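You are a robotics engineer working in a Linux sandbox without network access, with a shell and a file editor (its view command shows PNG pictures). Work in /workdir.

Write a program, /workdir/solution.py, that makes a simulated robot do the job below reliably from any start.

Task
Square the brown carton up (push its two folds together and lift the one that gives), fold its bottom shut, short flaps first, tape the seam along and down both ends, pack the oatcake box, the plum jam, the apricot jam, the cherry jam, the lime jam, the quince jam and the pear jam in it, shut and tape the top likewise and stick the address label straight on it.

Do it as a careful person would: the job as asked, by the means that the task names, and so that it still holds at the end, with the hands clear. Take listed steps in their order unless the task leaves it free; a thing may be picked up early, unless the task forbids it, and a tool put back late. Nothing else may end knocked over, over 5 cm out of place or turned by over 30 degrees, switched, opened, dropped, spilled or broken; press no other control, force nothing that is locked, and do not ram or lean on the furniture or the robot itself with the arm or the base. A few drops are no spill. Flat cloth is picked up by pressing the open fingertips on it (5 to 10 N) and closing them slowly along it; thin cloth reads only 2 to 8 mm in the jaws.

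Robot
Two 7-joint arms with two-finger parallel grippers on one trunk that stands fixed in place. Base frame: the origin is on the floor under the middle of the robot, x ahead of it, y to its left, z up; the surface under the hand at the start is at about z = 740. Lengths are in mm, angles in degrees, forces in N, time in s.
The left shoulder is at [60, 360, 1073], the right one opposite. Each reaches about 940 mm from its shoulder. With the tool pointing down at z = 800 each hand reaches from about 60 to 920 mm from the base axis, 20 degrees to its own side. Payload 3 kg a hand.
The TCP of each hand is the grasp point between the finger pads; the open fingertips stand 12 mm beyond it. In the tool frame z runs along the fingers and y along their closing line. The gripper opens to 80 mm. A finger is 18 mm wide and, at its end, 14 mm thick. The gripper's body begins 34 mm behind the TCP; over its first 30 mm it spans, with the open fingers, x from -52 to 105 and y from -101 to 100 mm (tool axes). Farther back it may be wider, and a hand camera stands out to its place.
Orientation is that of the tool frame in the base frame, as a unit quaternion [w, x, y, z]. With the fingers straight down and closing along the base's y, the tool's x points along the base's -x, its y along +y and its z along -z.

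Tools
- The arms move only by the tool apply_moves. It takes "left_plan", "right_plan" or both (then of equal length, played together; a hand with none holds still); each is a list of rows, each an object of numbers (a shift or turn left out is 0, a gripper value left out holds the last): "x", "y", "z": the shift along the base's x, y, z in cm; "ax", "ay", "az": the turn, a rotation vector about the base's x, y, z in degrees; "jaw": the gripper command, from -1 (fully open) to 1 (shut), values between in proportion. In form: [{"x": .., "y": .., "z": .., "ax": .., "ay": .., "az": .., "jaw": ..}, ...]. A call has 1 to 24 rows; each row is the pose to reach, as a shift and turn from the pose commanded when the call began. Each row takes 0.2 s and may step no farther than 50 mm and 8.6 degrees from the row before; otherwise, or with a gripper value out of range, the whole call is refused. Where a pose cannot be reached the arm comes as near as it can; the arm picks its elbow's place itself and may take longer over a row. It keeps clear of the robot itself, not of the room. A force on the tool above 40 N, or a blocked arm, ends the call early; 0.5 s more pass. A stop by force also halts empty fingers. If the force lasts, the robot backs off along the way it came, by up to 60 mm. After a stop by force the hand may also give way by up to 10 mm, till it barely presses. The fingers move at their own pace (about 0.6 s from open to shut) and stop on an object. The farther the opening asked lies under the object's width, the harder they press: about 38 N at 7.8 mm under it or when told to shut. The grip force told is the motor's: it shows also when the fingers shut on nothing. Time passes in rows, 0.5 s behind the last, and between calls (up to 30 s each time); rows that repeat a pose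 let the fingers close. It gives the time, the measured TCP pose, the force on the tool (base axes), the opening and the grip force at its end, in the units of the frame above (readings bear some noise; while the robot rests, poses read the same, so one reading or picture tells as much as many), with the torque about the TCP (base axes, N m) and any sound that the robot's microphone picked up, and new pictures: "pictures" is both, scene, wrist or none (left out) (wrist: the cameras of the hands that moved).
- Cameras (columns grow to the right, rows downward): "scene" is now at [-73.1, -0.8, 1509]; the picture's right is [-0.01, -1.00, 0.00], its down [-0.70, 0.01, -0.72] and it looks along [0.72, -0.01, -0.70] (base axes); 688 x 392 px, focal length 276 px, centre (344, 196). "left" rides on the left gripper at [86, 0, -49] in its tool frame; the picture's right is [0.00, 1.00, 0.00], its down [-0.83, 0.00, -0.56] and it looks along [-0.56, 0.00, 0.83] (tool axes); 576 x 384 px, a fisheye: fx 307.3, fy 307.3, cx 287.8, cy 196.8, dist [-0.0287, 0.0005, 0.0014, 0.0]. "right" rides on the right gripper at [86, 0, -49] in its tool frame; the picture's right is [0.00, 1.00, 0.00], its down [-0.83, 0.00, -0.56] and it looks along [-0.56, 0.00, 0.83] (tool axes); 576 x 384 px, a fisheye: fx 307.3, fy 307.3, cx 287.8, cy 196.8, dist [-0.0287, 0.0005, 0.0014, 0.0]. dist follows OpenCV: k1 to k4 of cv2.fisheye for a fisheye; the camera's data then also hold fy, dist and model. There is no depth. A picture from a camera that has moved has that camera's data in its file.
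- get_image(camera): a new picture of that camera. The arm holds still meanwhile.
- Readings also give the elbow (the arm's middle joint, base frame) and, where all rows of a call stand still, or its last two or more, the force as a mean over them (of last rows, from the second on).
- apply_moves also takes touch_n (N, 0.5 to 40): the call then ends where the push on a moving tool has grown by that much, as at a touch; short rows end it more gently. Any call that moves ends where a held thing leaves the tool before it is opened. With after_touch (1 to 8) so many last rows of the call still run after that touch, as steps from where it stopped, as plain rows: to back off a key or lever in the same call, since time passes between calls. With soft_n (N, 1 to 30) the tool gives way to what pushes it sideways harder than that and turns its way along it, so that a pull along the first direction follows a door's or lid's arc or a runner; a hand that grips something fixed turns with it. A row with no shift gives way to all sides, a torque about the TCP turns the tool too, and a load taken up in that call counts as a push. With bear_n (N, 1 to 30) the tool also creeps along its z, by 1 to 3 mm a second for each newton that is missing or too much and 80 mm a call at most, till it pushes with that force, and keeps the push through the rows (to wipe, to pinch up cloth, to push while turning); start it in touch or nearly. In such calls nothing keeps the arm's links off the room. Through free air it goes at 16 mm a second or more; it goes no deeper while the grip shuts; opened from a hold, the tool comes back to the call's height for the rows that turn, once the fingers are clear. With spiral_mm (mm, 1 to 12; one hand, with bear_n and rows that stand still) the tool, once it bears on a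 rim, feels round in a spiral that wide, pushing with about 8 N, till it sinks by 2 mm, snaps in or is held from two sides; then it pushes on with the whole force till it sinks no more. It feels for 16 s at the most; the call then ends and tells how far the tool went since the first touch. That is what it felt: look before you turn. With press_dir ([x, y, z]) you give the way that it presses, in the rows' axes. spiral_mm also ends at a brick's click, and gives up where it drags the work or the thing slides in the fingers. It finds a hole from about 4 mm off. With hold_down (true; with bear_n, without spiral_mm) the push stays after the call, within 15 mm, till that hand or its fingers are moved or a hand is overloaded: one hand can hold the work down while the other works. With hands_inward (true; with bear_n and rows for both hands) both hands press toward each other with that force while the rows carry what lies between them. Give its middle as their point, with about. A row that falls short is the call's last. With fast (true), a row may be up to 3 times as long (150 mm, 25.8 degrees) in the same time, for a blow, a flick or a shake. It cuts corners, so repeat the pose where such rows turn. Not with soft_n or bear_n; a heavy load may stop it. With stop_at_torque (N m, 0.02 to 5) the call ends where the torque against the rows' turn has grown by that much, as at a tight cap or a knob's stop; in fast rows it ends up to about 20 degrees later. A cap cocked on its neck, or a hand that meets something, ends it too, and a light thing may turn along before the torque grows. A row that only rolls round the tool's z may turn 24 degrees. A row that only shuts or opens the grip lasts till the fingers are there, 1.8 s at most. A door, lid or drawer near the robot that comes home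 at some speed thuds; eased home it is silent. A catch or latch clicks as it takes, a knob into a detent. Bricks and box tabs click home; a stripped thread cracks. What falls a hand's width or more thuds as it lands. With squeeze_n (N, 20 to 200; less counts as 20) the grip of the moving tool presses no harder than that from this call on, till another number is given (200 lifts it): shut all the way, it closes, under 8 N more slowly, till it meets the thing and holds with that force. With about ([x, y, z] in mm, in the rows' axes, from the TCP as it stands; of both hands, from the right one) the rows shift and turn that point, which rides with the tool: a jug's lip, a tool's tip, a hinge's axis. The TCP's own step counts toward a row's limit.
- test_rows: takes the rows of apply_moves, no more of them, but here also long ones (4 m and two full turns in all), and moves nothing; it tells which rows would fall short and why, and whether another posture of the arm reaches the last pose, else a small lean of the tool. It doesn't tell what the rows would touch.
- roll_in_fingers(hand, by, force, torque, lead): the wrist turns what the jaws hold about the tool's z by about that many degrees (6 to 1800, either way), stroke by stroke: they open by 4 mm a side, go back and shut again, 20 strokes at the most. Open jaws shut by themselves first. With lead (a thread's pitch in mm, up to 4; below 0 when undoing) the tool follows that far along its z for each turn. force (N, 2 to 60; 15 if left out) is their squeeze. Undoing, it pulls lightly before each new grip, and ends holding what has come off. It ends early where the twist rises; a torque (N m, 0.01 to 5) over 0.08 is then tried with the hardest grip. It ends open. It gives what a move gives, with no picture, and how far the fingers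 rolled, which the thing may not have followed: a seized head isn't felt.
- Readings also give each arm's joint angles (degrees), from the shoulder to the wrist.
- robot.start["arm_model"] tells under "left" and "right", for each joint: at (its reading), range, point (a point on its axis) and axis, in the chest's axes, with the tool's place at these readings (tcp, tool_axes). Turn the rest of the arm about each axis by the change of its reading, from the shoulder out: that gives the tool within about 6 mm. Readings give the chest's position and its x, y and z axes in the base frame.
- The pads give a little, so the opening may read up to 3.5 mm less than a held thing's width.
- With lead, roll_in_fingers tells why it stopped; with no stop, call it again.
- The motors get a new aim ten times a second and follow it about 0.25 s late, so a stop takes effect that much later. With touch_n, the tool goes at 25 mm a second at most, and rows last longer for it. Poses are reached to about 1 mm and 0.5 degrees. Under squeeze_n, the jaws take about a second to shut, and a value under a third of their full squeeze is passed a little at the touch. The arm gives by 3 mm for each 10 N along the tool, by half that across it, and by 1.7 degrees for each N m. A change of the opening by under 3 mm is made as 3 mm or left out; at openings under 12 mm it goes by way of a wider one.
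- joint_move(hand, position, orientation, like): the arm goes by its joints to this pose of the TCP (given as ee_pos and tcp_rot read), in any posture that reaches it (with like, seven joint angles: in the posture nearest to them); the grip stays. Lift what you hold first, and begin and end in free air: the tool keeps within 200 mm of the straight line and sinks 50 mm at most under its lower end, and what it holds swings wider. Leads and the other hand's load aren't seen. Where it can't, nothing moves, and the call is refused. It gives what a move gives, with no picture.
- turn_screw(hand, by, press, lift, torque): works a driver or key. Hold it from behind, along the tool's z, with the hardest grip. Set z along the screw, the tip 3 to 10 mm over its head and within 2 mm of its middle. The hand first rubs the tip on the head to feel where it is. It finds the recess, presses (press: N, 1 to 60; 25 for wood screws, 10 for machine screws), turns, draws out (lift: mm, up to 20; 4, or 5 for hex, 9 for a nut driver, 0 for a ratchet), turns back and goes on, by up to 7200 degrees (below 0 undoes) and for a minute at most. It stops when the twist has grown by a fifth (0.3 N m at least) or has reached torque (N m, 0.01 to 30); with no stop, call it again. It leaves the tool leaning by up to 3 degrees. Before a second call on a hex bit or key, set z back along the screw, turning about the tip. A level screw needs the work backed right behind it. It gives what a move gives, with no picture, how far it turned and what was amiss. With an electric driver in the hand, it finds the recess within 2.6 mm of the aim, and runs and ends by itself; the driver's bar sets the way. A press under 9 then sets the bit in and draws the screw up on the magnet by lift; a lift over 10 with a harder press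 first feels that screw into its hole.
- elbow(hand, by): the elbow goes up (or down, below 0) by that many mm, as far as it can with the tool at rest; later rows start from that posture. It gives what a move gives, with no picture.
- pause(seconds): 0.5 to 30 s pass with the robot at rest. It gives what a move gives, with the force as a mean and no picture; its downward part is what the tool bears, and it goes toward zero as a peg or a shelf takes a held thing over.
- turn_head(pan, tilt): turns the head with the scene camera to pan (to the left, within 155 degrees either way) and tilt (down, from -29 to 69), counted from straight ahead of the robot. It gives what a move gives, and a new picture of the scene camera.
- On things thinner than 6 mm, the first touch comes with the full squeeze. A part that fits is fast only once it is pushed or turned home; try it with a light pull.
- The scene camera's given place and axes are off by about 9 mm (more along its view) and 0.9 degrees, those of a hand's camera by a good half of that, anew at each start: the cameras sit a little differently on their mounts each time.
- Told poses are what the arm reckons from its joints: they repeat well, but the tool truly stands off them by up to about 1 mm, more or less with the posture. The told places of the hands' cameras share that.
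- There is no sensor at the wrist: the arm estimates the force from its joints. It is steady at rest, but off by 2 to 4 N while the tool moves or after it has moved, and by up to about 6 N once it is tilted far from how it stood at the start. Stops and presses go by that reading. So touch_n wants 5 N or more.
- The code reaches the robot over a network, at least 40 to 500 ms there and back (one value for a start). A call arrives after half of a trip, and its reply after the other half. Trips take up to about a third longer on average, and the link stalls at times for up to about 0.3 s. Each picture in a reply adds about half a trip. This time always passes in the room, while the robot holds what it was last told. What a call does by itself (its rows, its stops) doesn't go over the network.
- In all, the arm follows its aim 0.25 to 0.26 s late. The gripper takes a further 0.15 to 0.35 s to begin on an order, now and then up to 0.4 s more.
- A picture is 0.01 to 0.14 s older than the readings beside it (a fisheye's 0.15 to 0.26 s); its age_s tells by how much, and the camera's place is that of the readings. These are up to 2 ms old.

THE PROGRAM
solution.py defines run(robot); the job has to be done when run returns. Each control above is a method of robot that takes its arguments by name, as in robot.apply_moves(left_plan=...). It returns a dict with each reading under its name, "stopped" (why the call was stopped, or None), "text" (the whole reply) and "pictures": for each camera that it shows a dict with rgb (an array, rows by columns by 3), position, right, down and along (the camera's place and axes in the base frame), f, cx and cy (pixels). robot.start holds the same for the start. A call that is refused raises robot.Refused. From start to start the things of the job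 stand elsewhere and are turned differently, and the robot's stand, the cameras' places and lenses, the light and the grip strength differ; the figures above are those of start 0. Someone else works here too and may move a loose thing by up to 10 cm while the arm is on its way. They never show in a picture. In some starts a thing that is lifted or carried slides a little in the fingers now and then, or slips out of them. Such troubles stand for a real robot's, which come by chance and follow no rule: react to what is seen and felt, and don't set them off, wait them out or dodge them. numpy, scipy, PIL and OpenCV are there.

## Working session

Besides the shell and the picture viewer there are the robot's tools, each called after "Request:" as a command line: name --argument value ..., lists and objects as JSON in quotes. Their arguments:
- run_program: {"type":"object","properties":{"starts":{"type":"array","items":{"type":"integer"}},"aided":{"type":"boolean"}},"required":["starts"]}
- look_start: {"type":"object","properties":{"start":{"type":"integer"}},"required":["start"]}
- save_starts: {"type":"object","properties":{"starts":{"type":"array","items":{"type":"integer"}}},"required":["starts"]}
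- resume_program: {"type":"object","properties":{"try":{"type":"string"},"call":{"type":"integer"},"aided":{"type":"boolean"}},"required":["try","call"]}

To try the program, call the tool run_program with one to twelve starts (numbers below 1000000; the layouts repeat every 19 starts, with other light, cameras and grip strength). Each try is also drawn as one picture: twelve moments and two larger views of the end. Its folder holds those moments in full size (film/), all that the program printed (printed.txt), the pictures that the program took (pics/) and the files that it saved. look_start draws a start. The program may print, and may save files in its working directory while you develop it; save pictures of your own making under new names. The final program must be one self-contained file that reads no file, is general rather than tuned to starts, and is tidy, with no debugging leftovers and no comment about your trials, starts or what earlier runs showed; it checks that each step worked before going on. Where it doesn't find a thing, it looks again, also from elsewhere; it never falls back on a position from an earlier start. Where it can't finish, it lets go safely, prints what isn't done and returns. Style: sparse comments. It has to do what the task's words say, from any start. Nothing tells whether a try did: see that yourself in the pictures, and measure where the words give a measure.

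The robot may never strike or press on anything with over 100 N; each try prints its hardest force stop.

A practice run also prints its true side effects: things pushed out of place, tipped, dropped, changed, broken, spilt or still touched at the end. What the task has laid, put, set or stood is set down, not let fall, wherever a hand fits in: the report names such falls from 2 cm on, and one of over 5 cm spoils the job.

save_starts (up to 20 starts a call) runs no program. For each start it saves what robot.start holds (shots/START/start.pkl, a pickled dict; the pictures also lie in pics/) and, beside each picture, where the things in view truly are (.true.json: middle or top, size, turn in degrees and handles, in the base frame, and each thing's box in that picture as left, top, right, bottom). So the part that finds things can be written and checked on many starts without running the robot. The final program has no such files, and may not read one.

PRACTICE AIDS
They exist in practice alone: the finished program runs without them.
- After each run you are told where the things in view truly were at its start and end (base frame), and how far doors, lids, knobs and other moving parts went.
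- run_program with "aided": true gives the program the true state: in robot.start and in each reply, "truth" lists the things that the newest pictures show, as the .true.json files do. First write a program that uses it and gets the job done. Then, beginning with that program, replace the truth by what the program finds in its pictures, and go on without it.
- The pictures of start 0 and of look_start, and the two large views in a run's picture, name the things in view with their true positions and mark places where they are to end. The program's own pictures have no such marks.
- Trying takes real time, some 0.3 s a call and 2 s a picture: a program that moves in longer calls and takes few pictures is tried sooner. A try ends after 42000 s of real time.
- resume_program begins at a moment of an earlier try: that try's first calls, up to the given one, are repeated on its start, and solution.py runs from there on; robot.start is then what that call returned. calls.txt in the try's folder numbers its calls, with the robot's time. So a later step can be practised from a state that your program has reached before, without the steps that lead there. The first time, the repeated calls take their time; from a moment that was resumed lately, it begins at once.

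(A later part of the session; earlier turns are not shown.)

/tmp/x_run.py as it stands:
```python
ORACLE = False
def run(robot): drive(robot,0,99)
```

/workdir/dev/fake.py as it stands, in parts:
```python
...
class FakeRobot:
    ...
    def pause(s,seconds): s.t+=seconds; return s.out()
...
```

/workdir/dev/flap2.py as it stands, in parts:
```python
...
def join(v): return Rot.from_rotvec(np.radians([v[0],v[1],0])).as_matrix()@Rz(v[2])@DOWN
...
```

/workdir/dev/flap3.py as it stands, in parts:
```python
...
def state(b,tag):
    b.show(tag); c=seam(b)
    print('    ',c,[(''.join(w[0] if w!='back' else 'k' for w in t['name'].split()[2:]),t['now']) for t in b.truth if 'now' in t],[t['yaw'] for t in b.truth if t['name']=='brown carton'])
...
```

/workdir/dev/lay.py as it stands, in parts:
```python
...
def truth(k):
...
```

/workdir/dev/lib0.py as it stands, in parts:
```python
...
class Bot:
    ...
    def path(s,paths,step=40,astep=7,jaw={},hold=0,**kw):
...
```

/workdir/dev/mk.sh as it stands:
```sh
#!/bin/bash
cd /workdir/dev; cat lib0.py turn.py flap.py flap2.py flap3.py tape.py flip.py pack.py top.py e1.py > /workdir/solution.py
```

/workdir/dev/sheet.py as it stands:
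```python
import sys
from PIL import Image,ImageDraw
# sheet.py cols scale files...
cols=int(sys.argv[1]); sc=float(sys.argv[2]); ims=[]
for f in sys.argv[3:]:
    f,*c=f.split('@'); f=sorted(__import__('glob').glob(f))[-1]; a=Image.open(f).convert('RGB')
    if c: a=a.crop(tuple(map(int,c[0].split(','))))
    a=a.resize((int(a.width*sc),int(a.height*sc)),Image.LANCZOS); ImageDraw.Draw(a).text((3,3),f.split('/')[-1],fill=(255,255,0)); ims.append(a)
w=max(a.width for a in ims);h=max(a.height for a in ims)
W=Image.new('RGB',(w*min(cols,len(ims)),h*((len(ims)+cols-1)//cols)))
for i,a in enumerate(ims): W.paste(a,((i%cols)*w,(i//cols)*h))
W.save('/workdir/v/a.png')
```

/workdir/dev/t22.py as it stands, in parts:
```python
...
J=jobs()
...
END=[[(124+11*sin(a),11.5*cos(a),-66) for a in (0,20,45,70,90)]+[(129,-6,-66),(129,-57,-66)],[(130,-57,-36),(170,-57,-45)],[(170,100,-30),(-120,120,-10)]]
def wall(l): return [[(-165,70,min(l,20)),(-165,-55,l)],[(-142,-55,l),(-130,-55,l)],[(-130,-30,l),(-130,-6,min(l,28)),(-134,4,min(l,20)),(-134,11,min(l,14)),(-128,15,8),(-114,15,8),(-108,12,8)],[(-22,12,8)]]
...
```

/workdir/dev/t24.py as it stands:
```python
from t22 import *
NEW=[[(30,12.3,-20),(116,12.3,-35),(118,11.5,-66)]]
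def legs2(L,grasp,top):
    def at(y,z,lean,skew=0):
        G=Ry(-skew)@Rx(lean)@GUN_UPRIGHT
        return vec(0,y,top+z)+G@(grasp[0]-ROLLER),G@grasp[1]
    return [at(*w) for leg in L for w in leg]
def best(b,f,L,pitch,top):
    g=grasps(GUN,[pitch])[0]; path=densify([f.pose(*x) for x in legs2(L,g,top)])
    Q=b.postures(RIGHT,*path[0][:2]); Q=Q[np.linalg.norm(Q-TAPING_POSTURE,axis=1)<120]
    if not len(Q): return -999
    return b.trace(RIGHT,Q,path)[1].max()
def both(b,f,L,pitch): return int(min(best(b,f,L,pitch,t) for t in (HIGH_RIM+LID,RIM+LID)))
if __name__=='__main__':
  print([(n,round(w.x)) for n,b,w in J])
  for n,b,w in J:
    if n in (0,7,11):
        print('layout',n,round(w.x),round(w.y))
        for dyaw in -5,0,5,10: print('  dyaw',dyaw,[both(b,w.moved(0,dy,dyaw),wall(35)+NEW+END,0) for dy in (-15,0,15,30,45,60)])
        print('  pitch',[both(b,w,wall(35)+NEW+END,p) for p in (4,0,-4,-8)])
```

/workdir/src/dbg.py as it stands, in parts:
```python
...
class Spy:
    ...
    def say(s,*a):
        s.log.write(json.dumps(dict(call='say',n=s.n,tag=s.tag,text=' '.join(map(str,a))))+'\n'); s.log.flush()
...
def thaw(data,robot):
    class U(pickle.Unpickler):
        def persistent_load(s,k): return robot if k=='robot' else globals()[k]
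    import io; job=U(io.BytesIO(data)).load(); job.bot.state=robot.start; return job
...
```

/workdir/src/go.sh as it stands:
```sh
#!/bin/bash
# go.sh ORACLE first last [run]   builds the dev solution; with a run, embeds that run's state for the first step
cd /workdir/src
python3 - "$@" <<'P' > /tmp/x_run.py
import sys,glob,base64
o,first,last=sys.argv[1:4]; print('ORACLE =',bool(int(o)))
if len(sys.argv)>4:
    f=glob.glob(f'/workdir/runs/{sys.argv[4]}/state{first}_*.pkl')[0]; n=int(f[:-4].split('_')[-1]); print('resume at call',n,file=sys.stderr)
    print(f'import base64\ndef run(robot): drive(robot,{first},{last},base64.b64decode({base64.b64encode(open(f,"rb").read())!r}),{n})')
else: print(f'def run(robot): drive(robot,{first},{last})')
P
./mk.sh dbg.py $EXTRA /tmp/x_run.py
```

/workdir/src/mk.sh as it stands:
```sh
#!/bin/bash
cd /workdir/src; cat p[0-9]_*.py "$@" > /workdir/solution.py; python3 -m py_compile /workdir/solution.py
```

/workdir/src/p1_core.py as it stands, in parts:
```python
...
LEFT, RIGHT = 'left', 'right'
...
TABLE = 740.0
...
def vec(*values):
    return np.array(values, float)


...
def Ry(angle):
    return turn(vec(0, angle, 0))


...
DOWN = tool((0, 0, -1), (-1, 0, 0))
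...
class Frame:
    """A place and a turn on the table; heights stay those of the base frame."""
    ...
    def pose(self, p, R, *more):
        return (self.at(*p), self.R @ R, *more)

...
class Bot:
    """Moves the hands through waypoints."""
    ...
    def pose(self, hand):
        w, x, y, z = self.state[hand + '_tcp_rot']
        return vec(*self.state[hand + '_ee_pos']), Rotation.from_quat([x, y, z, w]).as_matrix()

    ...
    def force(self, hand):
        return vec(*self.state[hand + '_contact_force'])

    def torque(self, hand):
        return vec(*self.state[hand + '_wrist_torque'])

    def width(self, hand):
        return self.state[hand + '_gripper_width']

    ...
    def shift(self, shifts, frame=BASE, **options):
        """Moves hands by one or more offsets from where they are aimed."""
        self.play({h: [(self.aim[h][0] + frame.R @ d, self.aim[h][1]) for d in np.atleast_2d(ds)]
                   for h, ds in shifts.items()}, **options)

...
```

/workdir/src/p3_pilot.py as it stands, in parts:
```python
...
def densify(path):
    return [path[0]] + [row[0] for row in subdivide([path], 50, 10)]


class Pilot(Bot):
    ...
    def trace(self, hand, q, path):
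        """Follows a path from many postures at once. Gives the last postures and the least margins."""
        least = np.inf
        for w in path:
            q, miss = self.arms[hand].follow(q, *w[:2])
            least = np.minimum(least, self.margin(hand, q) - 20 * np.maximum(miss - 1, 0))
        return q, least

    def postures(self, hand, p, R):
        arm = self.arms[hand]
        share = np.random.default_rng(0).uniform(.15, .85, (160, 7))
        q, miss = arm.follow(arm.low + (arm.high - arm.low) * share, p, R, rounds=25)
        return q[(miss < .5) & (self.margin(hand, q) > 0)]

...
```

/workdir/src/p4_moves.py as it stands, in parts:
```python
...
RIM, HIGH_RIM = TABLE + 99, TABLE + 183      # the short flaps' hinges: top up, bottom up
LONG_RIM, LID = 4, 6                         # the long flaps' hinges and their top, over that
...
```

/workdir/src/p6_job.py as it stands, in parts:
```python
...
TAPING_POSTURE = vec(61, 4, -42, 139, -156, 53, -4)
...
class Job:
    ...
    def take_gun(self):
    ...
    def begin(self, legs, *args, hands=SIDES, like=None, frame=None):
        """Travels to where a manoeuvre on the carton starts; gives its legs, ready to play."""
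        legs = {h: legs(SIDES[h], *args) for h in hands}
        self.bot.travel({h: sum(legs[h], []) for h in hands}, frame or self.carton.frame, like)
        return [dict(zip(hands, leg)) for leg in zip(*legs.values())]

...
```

```bash
cd /workdir/dev; for r in 14 10 8; do ls ../runs/075_start$r/film | tr '\n' ' '; python3 - <<E
import json
for l in open('/workdir/runs/075_start$r/log.jsonl'):
    r=json.loads(l)
    if r['call']=='apply_moves' and 'run_tape:1584' in r['where'] or 'run_tape:1590' in r.get('where',''): print(r['n'],r['time_s'],r['right_finger_force'],end=' | ')
print()
E
done; python3 -c "
from PIL import Image
print(Image.open('/workdir/runs/075_start14/film/09_422s.png').size)"; python3 sheet.py 2 1 '/workdir/runs/075_start14/film/09*' '/workdir/runs/075_start14/film/10*'
```

```text
00_0s.png 01_23s.png 02_59s.png 03_89s.png 04_119s.png 05_157s.png 06_213s.png 07_270s.png 08_334s.png 09_422s.png 10_551s.png 11_663s.png 205 450.4 23.6 | 213 480.3 23.7 | 261 598.0 24.0 | 269 626.3 24.7 | 
00_0s.png 01_37s.png 02_88s.png 03_125s.png 04_178s.png 05_282s.png 06_402s.png 07_625s.png 08_735s.png 09_866s.png 10_1067s.png 11_1217s.png 219 453.9 26.9 | 227 481.9 26.6 | 261 563.9 27.5 | 269 591.5 26.9 | 504 1083.3 27.0 | 512 1110.6 27.2 | 
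00_0s.png 01_39s.png 02_79s.png 03_124s.png 04_177s.png 05_253s.png 06_354s.png 07_496s.png 08_686s.png 09_809s.png 10_947s.png 11_1085s.png 169 352.7 25.8 | 177 382.1 26.7 | 416 878.4 25.0 | 424 906.1 25.9 | 485 1020.6 26.1 | 493 1047.6 25.9 | 
(640, 400)
```

View /workdir/v/a.png

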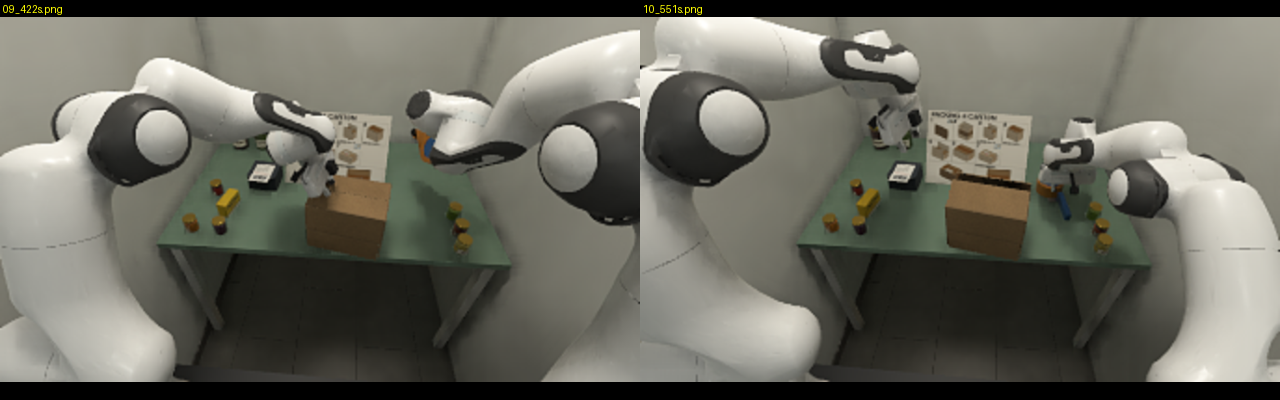

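```bash
cd /workdir/dev; python3 lg.py 075 'force|block|leant|REFUSED|left the' | cut -c1-330; python3 lg.py 075_start14 222 245 | grep -v -E 'pause|get_i' | cut -c1-200
```

```text
== 075_start1
== 075_start10
== 075_start14
== 075_start15
== 075_start2
== 075_start4
458 REFUSED joint_move it found no way there; nothing moved
458 REFUSED joint_move it found no way there; nothing moved
458 REFUSED joint_move it found no way there; nothing moved
458 REFUSED joint_move it found no way there; nothing moved
458 REFUSED joint_move it found no way there; nothing moved
== 075_start7
456 tape:1557>run_tape:1588>play:237 the left forearm leant on something, up to 4 N
460 tape:1557>run_tape:1592>play:237 the left forearm leant on something, up to 52 N / hardest press of base, trunk or arm so far: 45 N / row 19 (left hand): the arm was blocked (forearm on something outside)
460 FAIL <lambda>:1696>tape:1557>run_tape:1592>play:237>send:252>check_stop:259 Stopped('stopped in row 19 (left hand): the arm was blocked (forearm on something outside)')
== 075_start8
430 put:1270>feel:273>play:237 row 9 (right hand): the held thing left the tool
445 pick:1258>shift:263>play:237 row 6 (right hand): the held thing left the tool
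222 apply put:1278>shift:263>play:237 l[668 411 1249]F[2 -1 -1]w80 r[812 -315 864]F[0 1 0]w36 
223 apply inspect:1203>travel:746>play:237 l[674 217 1037]F[1 0 1]w80 r[574 -274 1037]F[0 1 -1]w80 
226 CARTON bottom 2 guess (623.4, -29.5, -11.4) [90, 90, 90, 90] got (622.1, -35.9, -14.2) [86, 88, 54, 54] 0.75 true (622.5, -36.5, -14.0) [89, 89, 53, 53] [88.0]
227 apply begin:1456>travel:746>play:237 l[668 168 1048]F[0 0 0]w72 r[578 -234 1047]F[0 2 1]w72 
228 apply begin:1456>travel:746>play:237 l[664 128 1056]F[0 0 0]w72 r[581 -200 1055]F[2 1 1]w72 
229 apply tape:1555>tumble:1515>play:237 l[660 114 906]F[0 -1 -2]w72 r[585 -185 905]F[0 0 2]w72 
230 apply tape:1555>tumble:1516>play:237 l[657 98 906]F[3 9 0]w72 r[590 -168 906]F[-2 -8 3]w72 
231 apply tape:1555>tumble:1517>play:237 l[658 98 906]F[5 14 0]w72 r[591 -168 906]F[-4 -13 4]w72 
232 apply tape:1555>tumble:1525>play:237 l[648 106 913]F[3 13 -1]w72 r[600 -163 912]F[-2 -13 1]w72 
233 apply tape:1555>tumble:1528>play:237 l[648 115 906]F[0 0 -1]w72 r[596 -172 906]F[0 1 2]w72 
234 apply tape:1555>tumble:1529>play:237 l[653 141 1056]F[1 0 0]w72 r[592 -198 1056]F[1 1 3]w72 
235 apply inspect:1203>travel:746>play:237 l[660 182 1073]F[0 -2 0]w80 r[584 -239 1073]F[0 1 0]w80 
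236 apply inspect:1203>travel:746>play:237 l[667 218 1088]F[1 0 0]w80 r[578 -275 1087]F[0 2 0]w80 
239 CARTON bottom 2 guess (622.0, -29.2, -10.2) [86, 88, 54, 54] got (620.6, -28.5, -10.2) [86, 86, 52, 52] 0.81 true (622.0, -28.0, -9.9) [87, 87, 52, 52] [89.9]
240 apply pick:1241>travel:746>play:237 l[667 218 1087]F[1 -1 -2]w80 r[813 -315 813]F[0 1 -1]w56 
242 REFIND tape gun True moved 5.5 err [-0.9  0.6 -0.6]
243 apply take_gun:1414>pick:1251>play:237 l[667 218 1088]F[1 -1 -1]w80 r[807 -315 799]F[0 1 0]w56 
244 apply pick:1252>feel:273>play:237 l[667 218 1087]F[1 -1 -1]w80 r[807 -315 769]F[-1 0 0]w56 
245 apply pick:1252>grip:267>play:237 l[667 218 1087]F[1 -1 -1]w80 r[807 -315 769]F[-1 0 0]w22 
```

```bash
cd /workdir/dev; python3 - <<'E'
import json,re
for s in (14,10):
  last=''
  for l in open(f'/workdir/runs/075_start{s}/log.jsonl'):
    r=json.loads(l)
    if r.get('stopped') and 'as much as' not in r['stopped']: print(s,r['n'],r['where'][-90:],r['stopped'],'|',r['note'][:200])
E
grep -i -E 'stop|force' ../runs/075_start14/printed.txt | head; grep -n -i -E 'stop' ../runs/075_start14/calls.txt | head -5;  ls ../runs/075_start14 | grep -v png; python3 lg.py 075_start14 266 277 | cut -c1-200;  python3 lg.py 075_start8 426 447 | grep -v -E 'pause|get_i' | cut -c1-200
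```

```text
14 83 square:1476>open_out:1501>play:237 stopped in row 4 (left hand): the force on the tool passed its limit at 40 N (the readings are from after the stop); the commanded pose is now the measured one | stopped in row 4 (left hand): the force on the tool passed its limit at 40 N (the readings are from after the stop); the commanded pose is now the measured one
14 111 tumble:1515>play:237 stopped in row 7 (right hand): the force on the tool passed its limit at 94 N (the readings are from after the stop); the commanded pose is now the measured one | stopped in row 7 (right hand): the force on the tool passed its limit at 94 N (the readings are from after the stop); the commanded pose is now the measured one
14 124 tumble:1515>play:237 stopped in row 7 (right hand): the force on the tool passed its limit at 40 N (the readings are from after the stop); the commanded pose is now the measured one | stopped in row 7 (right hand): the force on the tool passed its limit at 40 N (the readings are from after the stop); the commanded pose is now the measured one
10 96 square:1476>open_out:1499>play:237 stopped in row 17 (right hand): the force on the tool passed its limit at 40 N (the readings are from after the stop); the commanded pose is now the measured one | stopped in row 17 (right hand): the force on the tool passed its limit at 40 N (the readings are from after the stop); the commanded pose is now the measured one
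10 124 tumble:1515>play:237 stopped in row 7 (right hand): the force on the tool passed its limit at 44 N (the readings are from after the stop); the commanded pose is now the measured one | stopped in row 7 (right hand): the force on the tool passed its limit at 44 N (the readings are from after the stop); the commanded pose is now the measured one
calls.txt
film
log.jsonl
pics
printed.txt
solution.py
state1_20.pkl
state2_73.pkl
state3_105.pkl
state4_143.pkl
state5_183.pkl
266 apply tape:1557>run_tape:1587>play:237 l[649 384 1229]F[1 0 -1]w79 r[668 236 1042]F[0 2 0]w22 
267 apply tape:1557>run_tape:1588>play:237 l[612 -79 964]F[0 1 5]w79 r[668 235 1042]F[0 2 0]w22 
268 apply tape:1557>run_tape:1589>play:237 l[613 -79 943]F[1 0 10]w79 r[668 235 1041]F[1 1 -2]w22 
269 apply tape:1557>run_tape:1590>play:237 l[612 -80 944]F[1 -4 10]w79 r[669 248 972]F[2 7 -4]w22 
270 apply tape:1557>run_tape:1591>play:237 l[612 -80 944]F[0 -4 10]w79 r[668 241 1020]F[1 0 -5]w23 
271 apply tape:1557>run_tape:1592>play:237 l[654 413 1250]F[0 -1 0]w79 r[669 241 1020]F[0 0 -6]w23 
272 apply run_tape:1593>handle:1297>play:237 l[655 414 1249]F[1 0 1]w79 r[600 -147 1229]F[1 2 -5]w22 
273 apply put:1267>travel:746>play:237 l[655 413 1249]F[0 0 1]w79 r[707 -234 1036]F[0 0 -5]w22 
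274 apply put:1267>travel:746>play:237 l[655 413 1249]F[0 -1 0]w79 r[806 -315 856]F[0 1 -4]w22 
275 apply put:1270>feel:273>play:237 l[655 413 1249]F[0 -1 0]w79 r[807 -315 770]F[1 1 -1]w22 row 19 (right hand): changed by as much as was asked
276 apply put:1274>grip:267>play:237 l[655 413 1249]F[0 -1 0]w79 r[807 -315 771]F[0 1 1]w36 
277 apply put:1277>shift:263>play:237 l[655 413 1249]F[0 -1 1]w79 r[807 -315 800]F[0 1 1]w36 
426 apply tape:1557>run_tape:1592>play:237 l[657 409 1166]F[-1 -2 -1]w80 r[673 241 938]F[0 -1 -2]w23 
427 apply run_tape:1593>handle:1297>play:237 l[658 410 1166]F[-1 -2 -1]w80 r[601 -147 1149]F[-1 -1 -2]w22 
428 apply put:1267>travel:746>play:237 l[657 410 1166]F[-2 0 -1]w80 r[705 -226 993]F[0 0 -3]w22 
429 apply put:1267>travel:746>play:237 l[657 410 1166]F[-1 -3 0]w80 r[794 -294 857]F[0 1 -3]w22 
430 apply put:1270>feel:273>play:237 l[657 410 1166]F[0 -2 -1]w80 r[795 -294 816]F[0 1 3]w0 row 9 (right hand): the held thing left the tool
431 apply handle:1302>grip:267>play:237 l[657 410 1166]F[0 -2 -1]w80 r[795 -294 816]F[0 1 1]w80 
432 apply travel:744>glide:750>play:237 l[657 410 1166]F[-1 -2 -1]w80 r[795 -294 836]F[1 2 4]w80 
433 apply look_for:1193>travel:746>play:237 l[657 410 1166]F[-2 0 -1]w80 r[744 -294 961]F[0 2 5]w80 
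435 REFIND tape gun True moved 46.8 err [-0.2  0.3  0. ]
436 apply pick:1241>travel:741>play:237 l[657 409 1166]F[-2 0 -1]w80 r[768 -344 854]F[1 2 4]w80 
437 joint travel:743>take_posture:755>reposture:291 l[657 410 1166]F[-1 -1 -2]w80 r[768 -344 854]F[1 0 1]w80 
438 apply pick:1241>travel:746>play:237 l[657 410 1166]F[1 -2 -2]w80 r[768 -345 814]F[2 1 3]w56 
439 apply pick:1242>glide:750>play:237 l[658 410 1166]F[-2 0 -2]w80 r[768 -344 843]F[1 1 3]w56 
441 refind tape gun True moved 1.3 err [-1.4  0.9  0.2]
442 apply errand:1403>pick:1251>play:237 l[657 410 1166]F[-2 -1 -1]w80 r[767 -344 800]F[1 1 2]w56 
443 apply pick:1252>feel:273>play:237 l[657 410 1166]F[-3 0 -1]w80 r[767 -344 770]F[1 0 2]w56 
444 apply pick:1252>grip:267>play:237 l[657 410 1166]F[-3 0 -1]w80 r[767 -344 769]F[2 0 2]w22 
445 apply pick:1258>shift:263>play:237 l[657 410 1166]F[-2 -1 -1]w80 r[767 -344 849]F[-2 0 2]w0 row 6 (right hand): the held thing left the tool
446 apply handle:1302>grip:267>play:237 l[657 410 1166]F[-2 -1 0]w80 r[767 -344 849]F[1 1 3]w80 
447 apply look_for:1193>travel:746>play:237 l[657 410 1166]F[0 -1 -1]w80 r[716 -344 960]F[0 0 2]w80 
```

```bash
cd /workdir/src; cat > /tmp/x_droop.py <<'E'
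def gun_in_hand(job,tag):
    r=job.robot; r.pause(seconds=.5); r.get_image(camera=RIGHT); t=r.truth[RIGHT].get('blue tape gun')
    p,R=job.bot.pose(RIGHT)
    if t:
        c,h=(vec(*t['centre'])-p)@R,(vec(*t['handles'][0])-p)@R
        r.say('GUN',tag,'centre',c,'handle',h,'pitch %.1f'%np.degrees(np.arctan2((c-h)[2],-(c-h)[0])),'tz %.2f'%R[2,2],job.bot.force(RIGHT),job.bot.torque(RIGHT)*10)
    else: r.say('GUN',tag,'unseen')
_send=Bot.send
def send(s,rows,options):
    _send(s,rows,options)
    if JOB and RIGHT in rows and s.width(RIGHT)<30: gun_in_hand(JOB[0],s.state['time_s'])
Bot.send=send
JOB=[]
def drive(robot,first,last,state,n):
    r=Spy(robot,n); job=thaw(state,r); JOB.append(job); b=job.bot
    job.take_gun()
    for i in range(3): r.pause(seconds=3); gun_in_hand(job,'wait')
    b.shift({RIGHT:[(0,0,100),(-100,0,100)]},step=47)
    b.shift({RIGHT:[(0,0,-60),(0,0,0)]},step=47)
    job.begin(taping_legs, job.held[RIGHT][1], HIGH_RIM + LID, 30, hands=[RIGHT], like=TAPING_POSTURE)
    for i in range(2): r.pause(seconds=3); gun_in_hand(job,'wait')
    r.get_image(camera='scene'); r.get_image(camera=LEFT)
E
EXTRA=/tmp/x_droop.py ./go.sh 0 5 5 075_start14
```

```text
resume at call 183
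```

Request:
resume_program --try "075_start14" --call 183 --aided true

```text
start 14: the program ran to its end; ended at 462 s after 43 calls; force stops 3, the hardest at 94 N; side effects: parcel gun is still touched; picture: runs/076_start14/film.png
truly, at the start (base frame, mm): oatcake box middle [723.0, 428.0, 770.0], turned -12.0 degrees; brown carton inside top [643.0, 123.0, 828.0], turned -92.0 degrees; plum jam middle [598.0, 420.0, 772.0], turned 108.0 degrees; apricot jam middle [602.0, 526.0, 772.0], turned -135.0 degrees; cherry jam middle [663.0, 308.0, 772.0], turned -134.0 degrees; lime jam middle [613.0, -225.0, 772.0], turned 7.0 degrees; quince jam middle [582.0, -362.0, 772.0], turned -105.0 degrees; pear jam middle [702.0, -201.0, 772.0], turned -88.0 degrees; address label middle [865.0, 324.0, 815.0], turned -95.0 degrees; brown carton back wall middle [680.0, -49.0, 752.0], turned to 178.0 degrees (shut 90.0, open 0.0); brown carton back bottom flap middle [587.0, -45.0, 752.0], turned to 0.0 degrees (shut 90.0, open 0.0); brown carton back top flap middle [774.0, -53.0, 752.0], turned to 0.0 degrees (shut 90.0, open 0.0); brown carton left bottom flap middle [599.0, 160.0, 749.0], turned to 0.0 degrees (shut 90.0, open 0.0); brown carton front bottom flap middle [594.0, 125.0, 742.0], turned to 0.0 degrees (shut 90.0, open 0.0); blue tape gun middle [856.0, -295.0, 769.0], turned 4.0 degrees; brown carton front top flap middle [782.0, 117.0, 742.0], turned to 0.0 degrees (shut 90.0, open 0.0)
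truly, at the end (base frame, mm): brown carton middle [539.0, -11.0, 876.0], turned -101.0 degrees; oatcake box middle [723.0, 428.0, 770.0], turned -12.0 degrees; brown carton inside top [624.0, -28.0, 921.0], turned -101.0 degrees; plum jam middle [598.0, 420.0, 772.0], turned 108.0 degrees; apricot jam middle [602.0, 526.0, 772.0], turned -135.0 degrees; cherry jam middle [804.0, 504.0, 772.0], turned -134.0 degrees; lime jam middle [734.0, -421.0, 772.0], turned 6.0 degrees; quince jam middle [650.0, -421.0, 772.0], turned -105.0 degrees; pear jam middle [578.0, -410.0, 772.0], turned -88.0 degrees; address label middle [865.0, 324.0, 815.0], turned -95.0 degrees; blue tape gun middle [586.0, -281.0, 1116.0], turned 33.0 degrees; brown carton left bottom flap middle [640.0, 49.0, 926.0], turned to 86.8 degrees (shut 90.0, open 0.0); brown carton left wall middle [648.0, 91.0, 876.0], turned to 89.9 degrees (shut 90.0, open 0.0); brown carton front bottom flap middle [569.0, -17.0, 958.0], turned to 43.8 degrees (shut 90.0, open 0.0); brown carton back bottom flap middle [680.0, -39.0, 958.0], turned to 43.7 degrees (shut 90.0, open 0.0); brown carton right bottom flap middle [609.0, -105.0, 926.0], turned to 86.8 degrees (shut 90.0, open 0.0)
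truly, parts that move: brown carton back wall turns from 90 (shut) to 0 (open) degrees: 178 at the start, 45 to 178 on the way, 90.1 at the end; brown carton back bottom flap turns from 90 (shut) to 0 (open) degrees: 0 at the start, 0 to 87.7 on the way, 43.7 at the end; brown carton back top flap turns from 90 (shut) to 0 (open) degrees: 0 at the start, -0.6 to 0 on the way, -0.2 at the end; brown carton left bottom flap turns from 90 (shut) to 0 (open) degrees: 0 at the start, 0 to 101.5 on the way, 86.8 at the end; brown carton front bottom flap turns from 90 (shut) to 0 (open) degrees: 0 at the start, 0 to 89 on the way, 43.8 at the end; brown carton front top flap turns from 90 (shut) to 0 (open) degrees: 0 at the start, 0 to 1.1 on the way, 0.8 at the end; brown carton left wall turns from 90 (shut) to 0 (open) degrees: 2 at the start, 2 to 135 on the way, 89.9 at the end; brown carton left top flap turns from 90 (shut) to 0 (open) degrees: 0 at the start, 0 to 0 on the way, -0 at the end
```

```bash
cd /workdir/dev; python3 lg.py 076 'GUN' | cut -c1-200; ls ../runs/076_start14/*right.png | tr '\n' ' ' | sed 's/..\/runs\/076_start14\///g'; python3 - <<'E'
import json
for l in open('/workdir/runs/076_start14/log.jsonl'):
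    r=json.loads(l)
E
python3 sheet.py 2 1 '/workdir/runs/076_start14/p191*' '/workdir/runs/076_start14/p22[246]*'
```

```text
191 GUN 408.2 centre [-44.7  16.7  -1. ] handle [48.5 -0.6 -1. ] pitch 0.0 tz -1.00 [0.  1.7 0.1] [-2.5 -1.7  1. ]
194 GUN 411.9 centre [-42.4  16.6  12.7] handle [ 46.9  -0.5 -15.7] pitch 17.7 tz -1.00 [ 0.1  0.4 -3.6] [-0.5  3.5 -0.2]
197 GUN wait centre [-42.4  16.6  12.7] handle [ 46.9  -0.5 -15.7] pitch 17.7 tz -1.00 [ 0.1  0.4 -3.6] [-0.5  3.5 -0.2]
200 GUN wait centre [-42.4  16.6  12.7] handle [ 46.9  -0.5 -15.7] pitch 17.7 tz -1.00 [ 0.1  0.4 -3.6] [-0.5  3.5 -0.2]
203 GUN wait centre [-42.4  16.6  12.7] handle [ 46.9  -0.5 -15.7] pitch 17.7 tz -1.00 [ 0.1  0.4 -3.6] [-0.5  3.5 -0.2]
206 GUN 431.9 centre [-42.8  16.8  13.7] handle [ 45.3  -0.4 -15.4] pitch 18.3 tz -1.00 [ 0.   0.6 -3.5] [-0.4  4.6 -0.1]
209 GUN 435.2 centre [-43.6  17.2  13.8] handle [ 45.4   0.1 -15.3] pitch 18.1 tz -1.00 [-1.1  0.7 -4.9] [-1.3  2.7 -1.2]
212 GUN 438.8 centre [-43.   17.   13.2] handle [ 46.1  -0.1 -14.8] pitch 17.4 tz -1.00 [ 0.4  1.1 -4.3] [-1.4  4.4  0.1]
215 GUN 443.6 centre [-42.4  16.8  14.1] handle [ 46.2  -0.7 -15.1] pitch 18.2 tz -0.68 [ 1.   2.4 -5.5] [-4.3  1.6 -0.9]
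218 GUN 449.2 centre [-42.6  18.   13.9] handle [ 46.4   1.2 -14.9] pitch 17.9 tz -0.01 [-0.5 -0.7 -4.5] [2.4 1.9 2.5]
221 GUN wait centre [-42.6  18.   13.9] handle [ 46.4   1.2 -14.9] pitch 17.9 tz -0.01 [-0.5 -0.7 -4.5] [2.4 1.9 2.5]
224 GUN wait centre [-42.6  18.   13.9] handle [ 46.4   1.2 -14.9] pitch 17.9 tz -0.01 [-0.5 -0.7 -4.5] [2.4 1.9 2.5]
p186_right.png p191_right.png p194_right.png p197_right.png p200_right.png p203_right.png p206_right.png p209_right.png p212_right.png p215_right.png p218_right.png p221_right.png p224_right.png 
```

View /workdir/v/a.png

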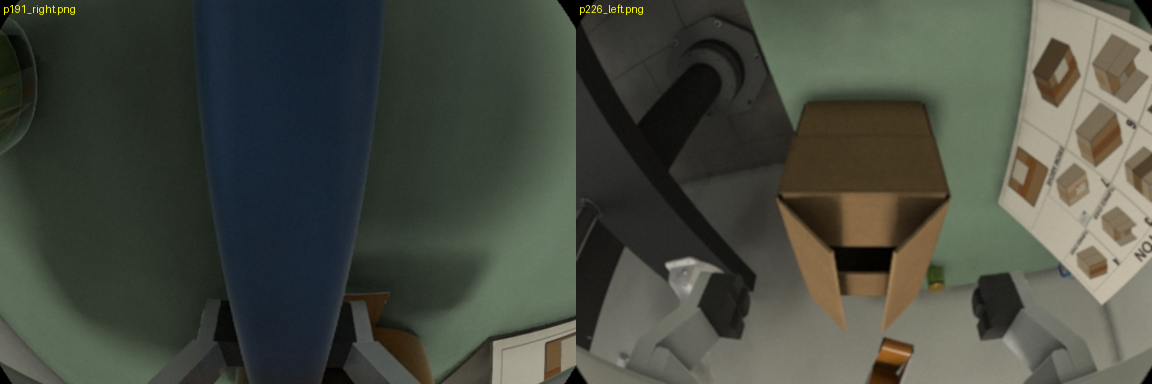

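```bash
cd /workdir/dev; cat > t27.py <<'E'
from t24 import *
import sys
n,b,w=J[0]; b.things=[]
def scan(f,L,pitch,top):
    g=(vec(0,0,TABLE+29),Ry(-pitch)@DOWN); path=densify([f.pose(*x) for x in legs2(L,g,top)])
    Q=b.postures(RIGHT,*path[0][:2])
    if not len(Q): return -99,None
    M=b.trace(RIGHT,Q,path)[1]; return max(-99,M.max()),Q[M.argmax()]
L=wall(30)+NEW+END[:1]+[END[1]]
L[0]=L[0][1:]
if __name__=='__main__':
  for yaw in map(int,sys.argv[2:]):
    o=[]
    for y in range(-300,151,50):
        o.append('%3d/%3d'%tuple(scan(Frame(620,y,yaw),L,int(sys.argv[1]),t)[0] for t in (HIGH_RIM+LID,RIM+LID)))
    print('%4d'%yaw,' '.join(o),flush=True)
E
(OMP_NUM_THREADS=1 python3 t27.py 17 -70 -60 -50 -40 -30 -20 -10 > /tmp/a & OMP_NUM_THREADS=1 python3 t27.py 17 0 10 20 30 40 50 60 > /tmp/b; wait); cat /tmp/a /tmp/b
```

```text
 -70 -99/-99 -99/-99 -99/-99 -99/-99 -99/-99 -99/-99 -99/-99 -99/-99 -99/-99 -99/-99
 -60 -99/-99 -99/-99 -99/-99 -99/-99 -99/-99 -99/-99 -99/-99 -99/-99 -99/-99 -99/-99
 -50 -99/-99 -99/-99 -99/-99 -99/-99 -99/-99 -99/-99 -99/-99 -99/-99 -99/-99 -99/-99
 -40  13/  1  -7/-99 -99/-99 -99/-99 -99/-99 -99/-99 -99/-99 -99/-99 -99/-99 -99/-99
 -30 -99/-99 -99/-99  19/  5 -99/-99 -99/-99 -99/-99 -99/-99 -99/-99 -99/-99 -99/-99
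 -20 -99/-99 -99/-99 -99/-99 -99/-99 -99/-99 -99/-99 -99/-99 -99/-99 -99/-99 -99/-99
 -10 -99/-99 -99/-99 -99/-99 -99/-99 -99/-99 -99/-99 -99/-99 -99/-99 -99/-99 -99/-99
   0 -99/-99 -99/-99 -99/-99 -99/-99 -99/-99 -99/-99 -99/-99 -99/-99 -99/-99 -99/-99
  10 -99/-99 -99/-99 -99/-99 -99/-99 -99/-99 -99/-99 -99/-99 -99/-99 -99/-99 -99/-99
  20 -99/-99 -99/-99 -99/-99 -99/-99 -99/-99 -99/-99 -99/-99 -99/-99 -99/-99 -99/-99
  30 -99/-99 -99/-99 -99/-99 -99/-99 -99/-99 -99/-99 -99/-99 -99/-99 -99/-99 -99/-99
  40 -99/-99 -99/-99 -99/-99 -99/-99 -98/-99 -99/-99 -31/-99  -1/-10  22/ 13  42/ 29
  50 -99/-99 -99/-99 -99/-99 -99/-99 -99/-99 -99/-99 -99/-99 -99/-99   0/-99   6/-99
  60 -99/-99 -99/-99 -99/-99 -99/-99 -99/-99 -99/-99 -99/-99 -99/-99 -99/-99 -99/-99
```

```bash
cd /workdir/dev; python3 sheet.py 3 .8 '/workdir/runs/076_start14/p194*' '/workdir/runs/076_start14/p224*' '/workdir/runs/076_start14/p225*'; python3 lg.py 075 THINGS | grep -o -E "start[0-9]+|\('tape [^)]*\)" | tr '\n' ' '; python3 lg.py 072 THINGS | grep -o -E "start[0-9]+|\('tape [^)]*\)" | tr '\n' ' '
```

```text
start1 ('tape ', 797, -394, 10) start10 ('tape ', 793, -395, 10) start14 ('tape ', 813, -316, 3) start15 ('tape ', 865, -356, 8) start2 ('tape ', 796, -396, 10) start4 ('tape ', 810, -377, 14) start7 ('tape ', 833, -394, -7) start8 ('tape ', 794, -296, 10) start0 ('tape ', 794, -395, 10) start11 ('tape ', 912, -325, 22) start13 ('tape ', 798, -304, 13) start3 ('tape ', 818, -372, 0) 
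```

View /workdir/v/a.png

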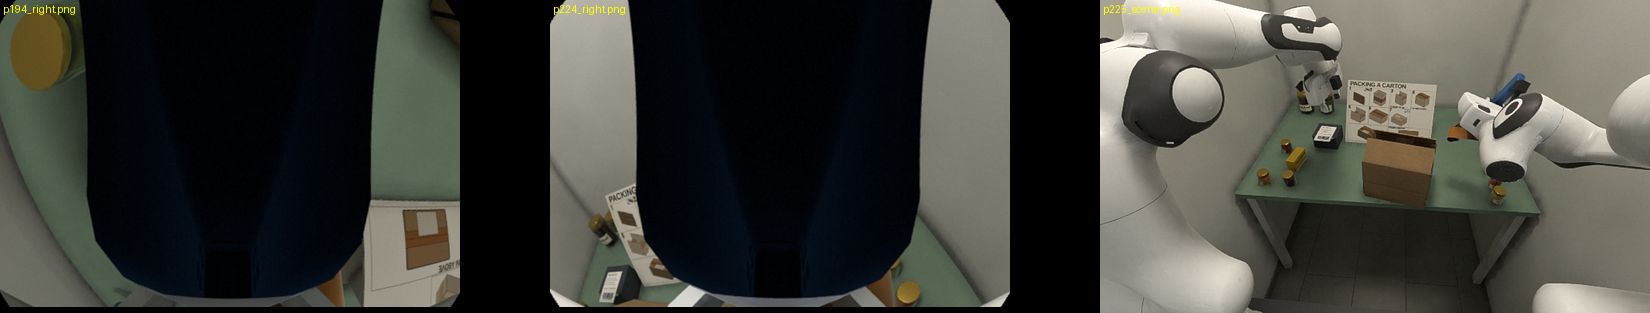

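```bash
cd /workdir/dev; python3 lg.py 075_start14 73 143 | grep -v -E 'pause|get_i|travel|back_out|shift:263' | cut -c1-175;  python3 lg.py 075_start10 88 145 | grep -v -E 'pause|get_i|travel|back_out|shift:263' | cut -c1-175
```

```text
73 REFIND cherry jam False moved 0.0 err [0.  1.4 0. ]
73 STEP 2 squaring the carton wall 155
75 apply square:1476>open_out:1491>play:237 l[694 260 806]F[1 1 0]w48 r[677 -194 806]F[0 1 0]w48 
79 apply square:1476>open_out:1498>play:237 l[694 246 756]F[2 22 2]w48 r[679 -179 756]F[0 -24 3]w48 
80 apply square:1476>open_out:1499>play:237 l[694 236 754]F[1 10 0]w48 r[678 -173 830]F[0 -10 4]w48 
81 apply square:1476>open_out:1499>play:237 l[670 188 755]F[1 5 -1]w48 r[657 -144 907]F[1 -4 4]w48 
82 apply square:1476>open_out:1499>play:237 l[656 154 756]F[1 12 -1]w48 r[647 -97 923]F[-1 -4 20]w48 
83 apply square:1476>open_out:1501>play:237 l[655 149 756]F[0 -1 0]w48 r[645 -96 905]F[0 -1 0]w48 row 4 (left hand): passed its limit at 40 N 
90 CARTON lying 2 guess (648.8, -11.7, -2.1) [85] got (644.5, -48.2, -2.0) [42] 0.74 true (521.0, -162.7, 88.5) [42] [41.6]
92 apply square:1476>open_out:1491>play:237 l[652 162 804]F[0 0 1]w48 r[637 -257 910]F[0 0 0]w48 
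93 apply square:1476>open_out:1498>play:237 l[652 147 754]F[2 8 0]w48 r[639 -241 862]F[0 -5 2]w48 
94 apply square:1476>open_out:1499>play:237 l[650 97 756]F[0 2 0]w48 r[640 -213 912]F[-1 -2 3]w48 
95 apply square:1476>open_out:1499>play:237 l[649 72 756]F[-1 2 -1]w48 r[640 -174 913]F[1 -1 2]w48 
96 apply square:1476>open_out:1501>play:237 l[649 72 756]F[-1 2 -1]w48 r[641 -173 905]F[1 1 4]w48 
97 apply square:1476>open_out:1502>play:237 l[652 162 906]F[0 0 1]w48 r[641 -173 904]F[2 2 3]w48 
98 apply square:1476>open_out:1503>play:237 l[652 162 906]F[0 0 0]w48 r[642 -124 881]F[0 0 0]w48 
99 apply square:1476>open_out:1505>play:237 l[652 162 906]F[0 0 1]w48 r[644 -99 866]F[1 2 1]w48 row 8 (right hand): changed by as much as was asked
100 apply square:1476>open_out:1506>play:237 l[652 162 906]F[0 0 1]w48 r[639 -180 917]F[-2 1 1]w48 
101 apply square:1476>open_out:1506>play:237 l[652 162 906]F[0 0 0]w48 r[636 -269 981]F[0 1 -1]w48 
105 CARTON lying 2 guess (643.1, -88.8, -2.0) [85] got (644.7, -95.8, -2.3) [82] 0.61 true (645.5, -96.0, -2.1) [82] [81.5]
105 STEP 3 standing it bottom up wall 252
111 apply tumble:1515>play:237 l[650 66 847]F[-1 0 0]w72 r[637 -260 849]F[2 -1 1]w72 row 7 (right hand): passed its limit at 94 N 
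121 CARTON lying 2 guess (644.7, -95.8, -2.3) [85] got (644.7, -95.7, -2.9) [84] 0.63 true (645.5, -96.0, -2.1) [82] [81.5]
124 apply tumble:1515>play:237 l[651 64 845]F[0 1 -1]w72 r[635 -257 844]F[2 0 2]w72 row 7 (right hand): passed its limit at 40 N 
134 CARTON lying 2 guess (644.7, -95.7, -2.9) [85] got (644.7, -95.6, -2.3) [84] 0.62 true (645.5, -96.0, -2.1) [82] [81.5]
137 apply tumble:1515>play:237 l[650 59 831]F[-1 0 0]w72 r[638 -247 833]F[1 3 13]w72 
138 apply tumble:1516>play:237 l[650 42 831]F[-2 9 1]w72 r[639 -231 831]F[0 -8 5]w73 
139 apply tumble:1517>play:237 l[651 42 831]F[-1 15 2]w72 r[640 -231 831]F[0 -13 7]w73 
140 apply tumble:1525>play:237 l[650 72 915]F[2 13 -2]w72 r[623 -200 914]F[0 -13 2]w72 
141 apply tumble:1525>play:237 l[650 106 885]F[1 14 -1]w72 r[602 -163 884]F[-2 -14 3]w72 
142 apply tumble:1528>play:237 l[651 115 877]F[-1 0 -1]w72 r[599 -173 876]F[0 0 4]w72 
143 apply tumble:1529>play:237 l[655 140 1027]F[0 -1 -1]w72 r[594 -198 1026]F[1 -1 1]w72 
143 STEP 4 shutting the bottom wall 352
89 apply square:1476>open_out:1491>play:237 l[717 211 806]F[0 0 1]w48 r[723 -244 807]F[1 0 1]w48 
93 apply square:1476>open_out:1498>play:237 l[718 195 756]F[-2 23 4]w48 r[724 -230 756]F[2 -22 0]w48 
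94 apply square:1476>open_out:1499>play:237 l[718 186 754]F[0 13 2]w48 r[723 -224 831]F[1 -11 3]w48 
95 apply square:1476>open_out:1499>play:237 l[696 137 755]F[2 6 1]w48 r[701 -197 908]F[1 -6 9]w48 
96 apply square:1476>open_out:1499>play:237 l[684 101 755]F[0 0 4]w48 r[689 -151 922]F[0 -2 0]w48 row 17 (right hand): passed its limit at 40 N 
103 CARTON lying 2 guess (720.2, -16.4, 0.7) [85] got (685.9, -106.8, 0.2) [34] 0.72 true (810.0, -226.0, -90.0) [33] [32.8]
105 apply square:1476>open_out:1491>play:237 l[685 110 805]F[1 0 2]w48 r[686 -321 894]F[1 -1 -1]w48 
106 apply square:1476>open_out:1498>play:237 l[686 96 754]F[0 12 3]w48 r[686 -306 846]F[0 -10 6]w48 
107 apply square:1476>open_out:1499>play:237 l[686 48 756]F[0 6 2]w48 r[687 -279 911]F[0 -5 9]w48 
108 apply square:1476>open_out:1499>play:237 l[686 16 756]F[1 6 2]w48 r[687 -233 921]F[1 0 20]w48 
109 apply square:1476>open_out:1501>play:237 l[685 12 756]F[1 0 1]w48 r[686 -234 903]F[1 1 5]w48 
110 apply square:1476>open_out:1502>play:237 l[685 102 907]F[-1 -1 2]w48 r[686 -233 903]F[2 1 3]w48 
111 apply square:1476>open_out:1503>play:237 l[685 102 907]F[-1 0 2]w48 r[686 -184 881]F[0 0 1]w48 
112 apply square:1476>open_out:1505>play:237 l[685 102 907]F[0 0 3]w48 r[686 -160 866]F[-1 1 2]w48 row 8 (right hand): changed by as much as was asked
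113 apply square:1476>open_out:1506>play:237 l[685 102 907]F[0 0 3]w48 r[686 -239 917]F[0 1 0]w48 
114 apply square:1476>open_out:1506>play:237 l[685 102 907]F[0 0 3]w48 r[686 -328 982]F[0 1 0]w48 
118 CARTON lying 2 guess (686.1, -149.4, 0.2) [85] got (685.7, -154.7, -0.4) [82] 0.69 true (687.5, -156.0, 0.2) [80] [80.3]
118 STEP 3 standing it bottom up wall 263
124 apply tumble:1515>play:237 l[686 1 833]F[2 -1 3]w72 r[688 -308 844]F[1 -1 -1]w72 row 7 (right hand): passed its limit at 44 N 
134 CARTON lying 2 guess (685.7, -154.7, -0.4) [85] got (685.6, -155.0, -0.0) [82] 0.69 true (687.5, -156.0, 0.2) [80] [80.3]
137 apply tumble:1515>play:237 l[683 -2 831]F[2 0 4]w72 r[688 -309 843]F[6 -2 30]w73 
138 apply tumble:1516>play:237 l[684 -20 830]F[1 7 2]w72 r[690 -297 842]F[8 -15 27]w73 
139 apply tumble:1517>play:237 l[686 -20 830]F[2 11 2]w72 r[690 -296 842]F[9 -18 27]w73 
140 apply tumble:1525>play:237 l[667 41 914]F[4 13 3]w72 r[644 -232 913]F[-1 -15 -2]w73 
141 apply tumble:1525>play:237 l[643 109 884]F[5 14 4]w72 r[595 -161 884]F[-3 -16 2]w73 
142 apply tumble:1528>play:237 l[643 118 876]F[1 -1 5]w72 r[592 -169 876]F[1 -2 -1]w73 
143 apply tumble:1529>play:237 l[647 143 1026]F[0 -1 5]w72 r[588 -195 1026]F[2 -1 1]w73 
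143 STEP 4 shutting the bottom wall 331
```

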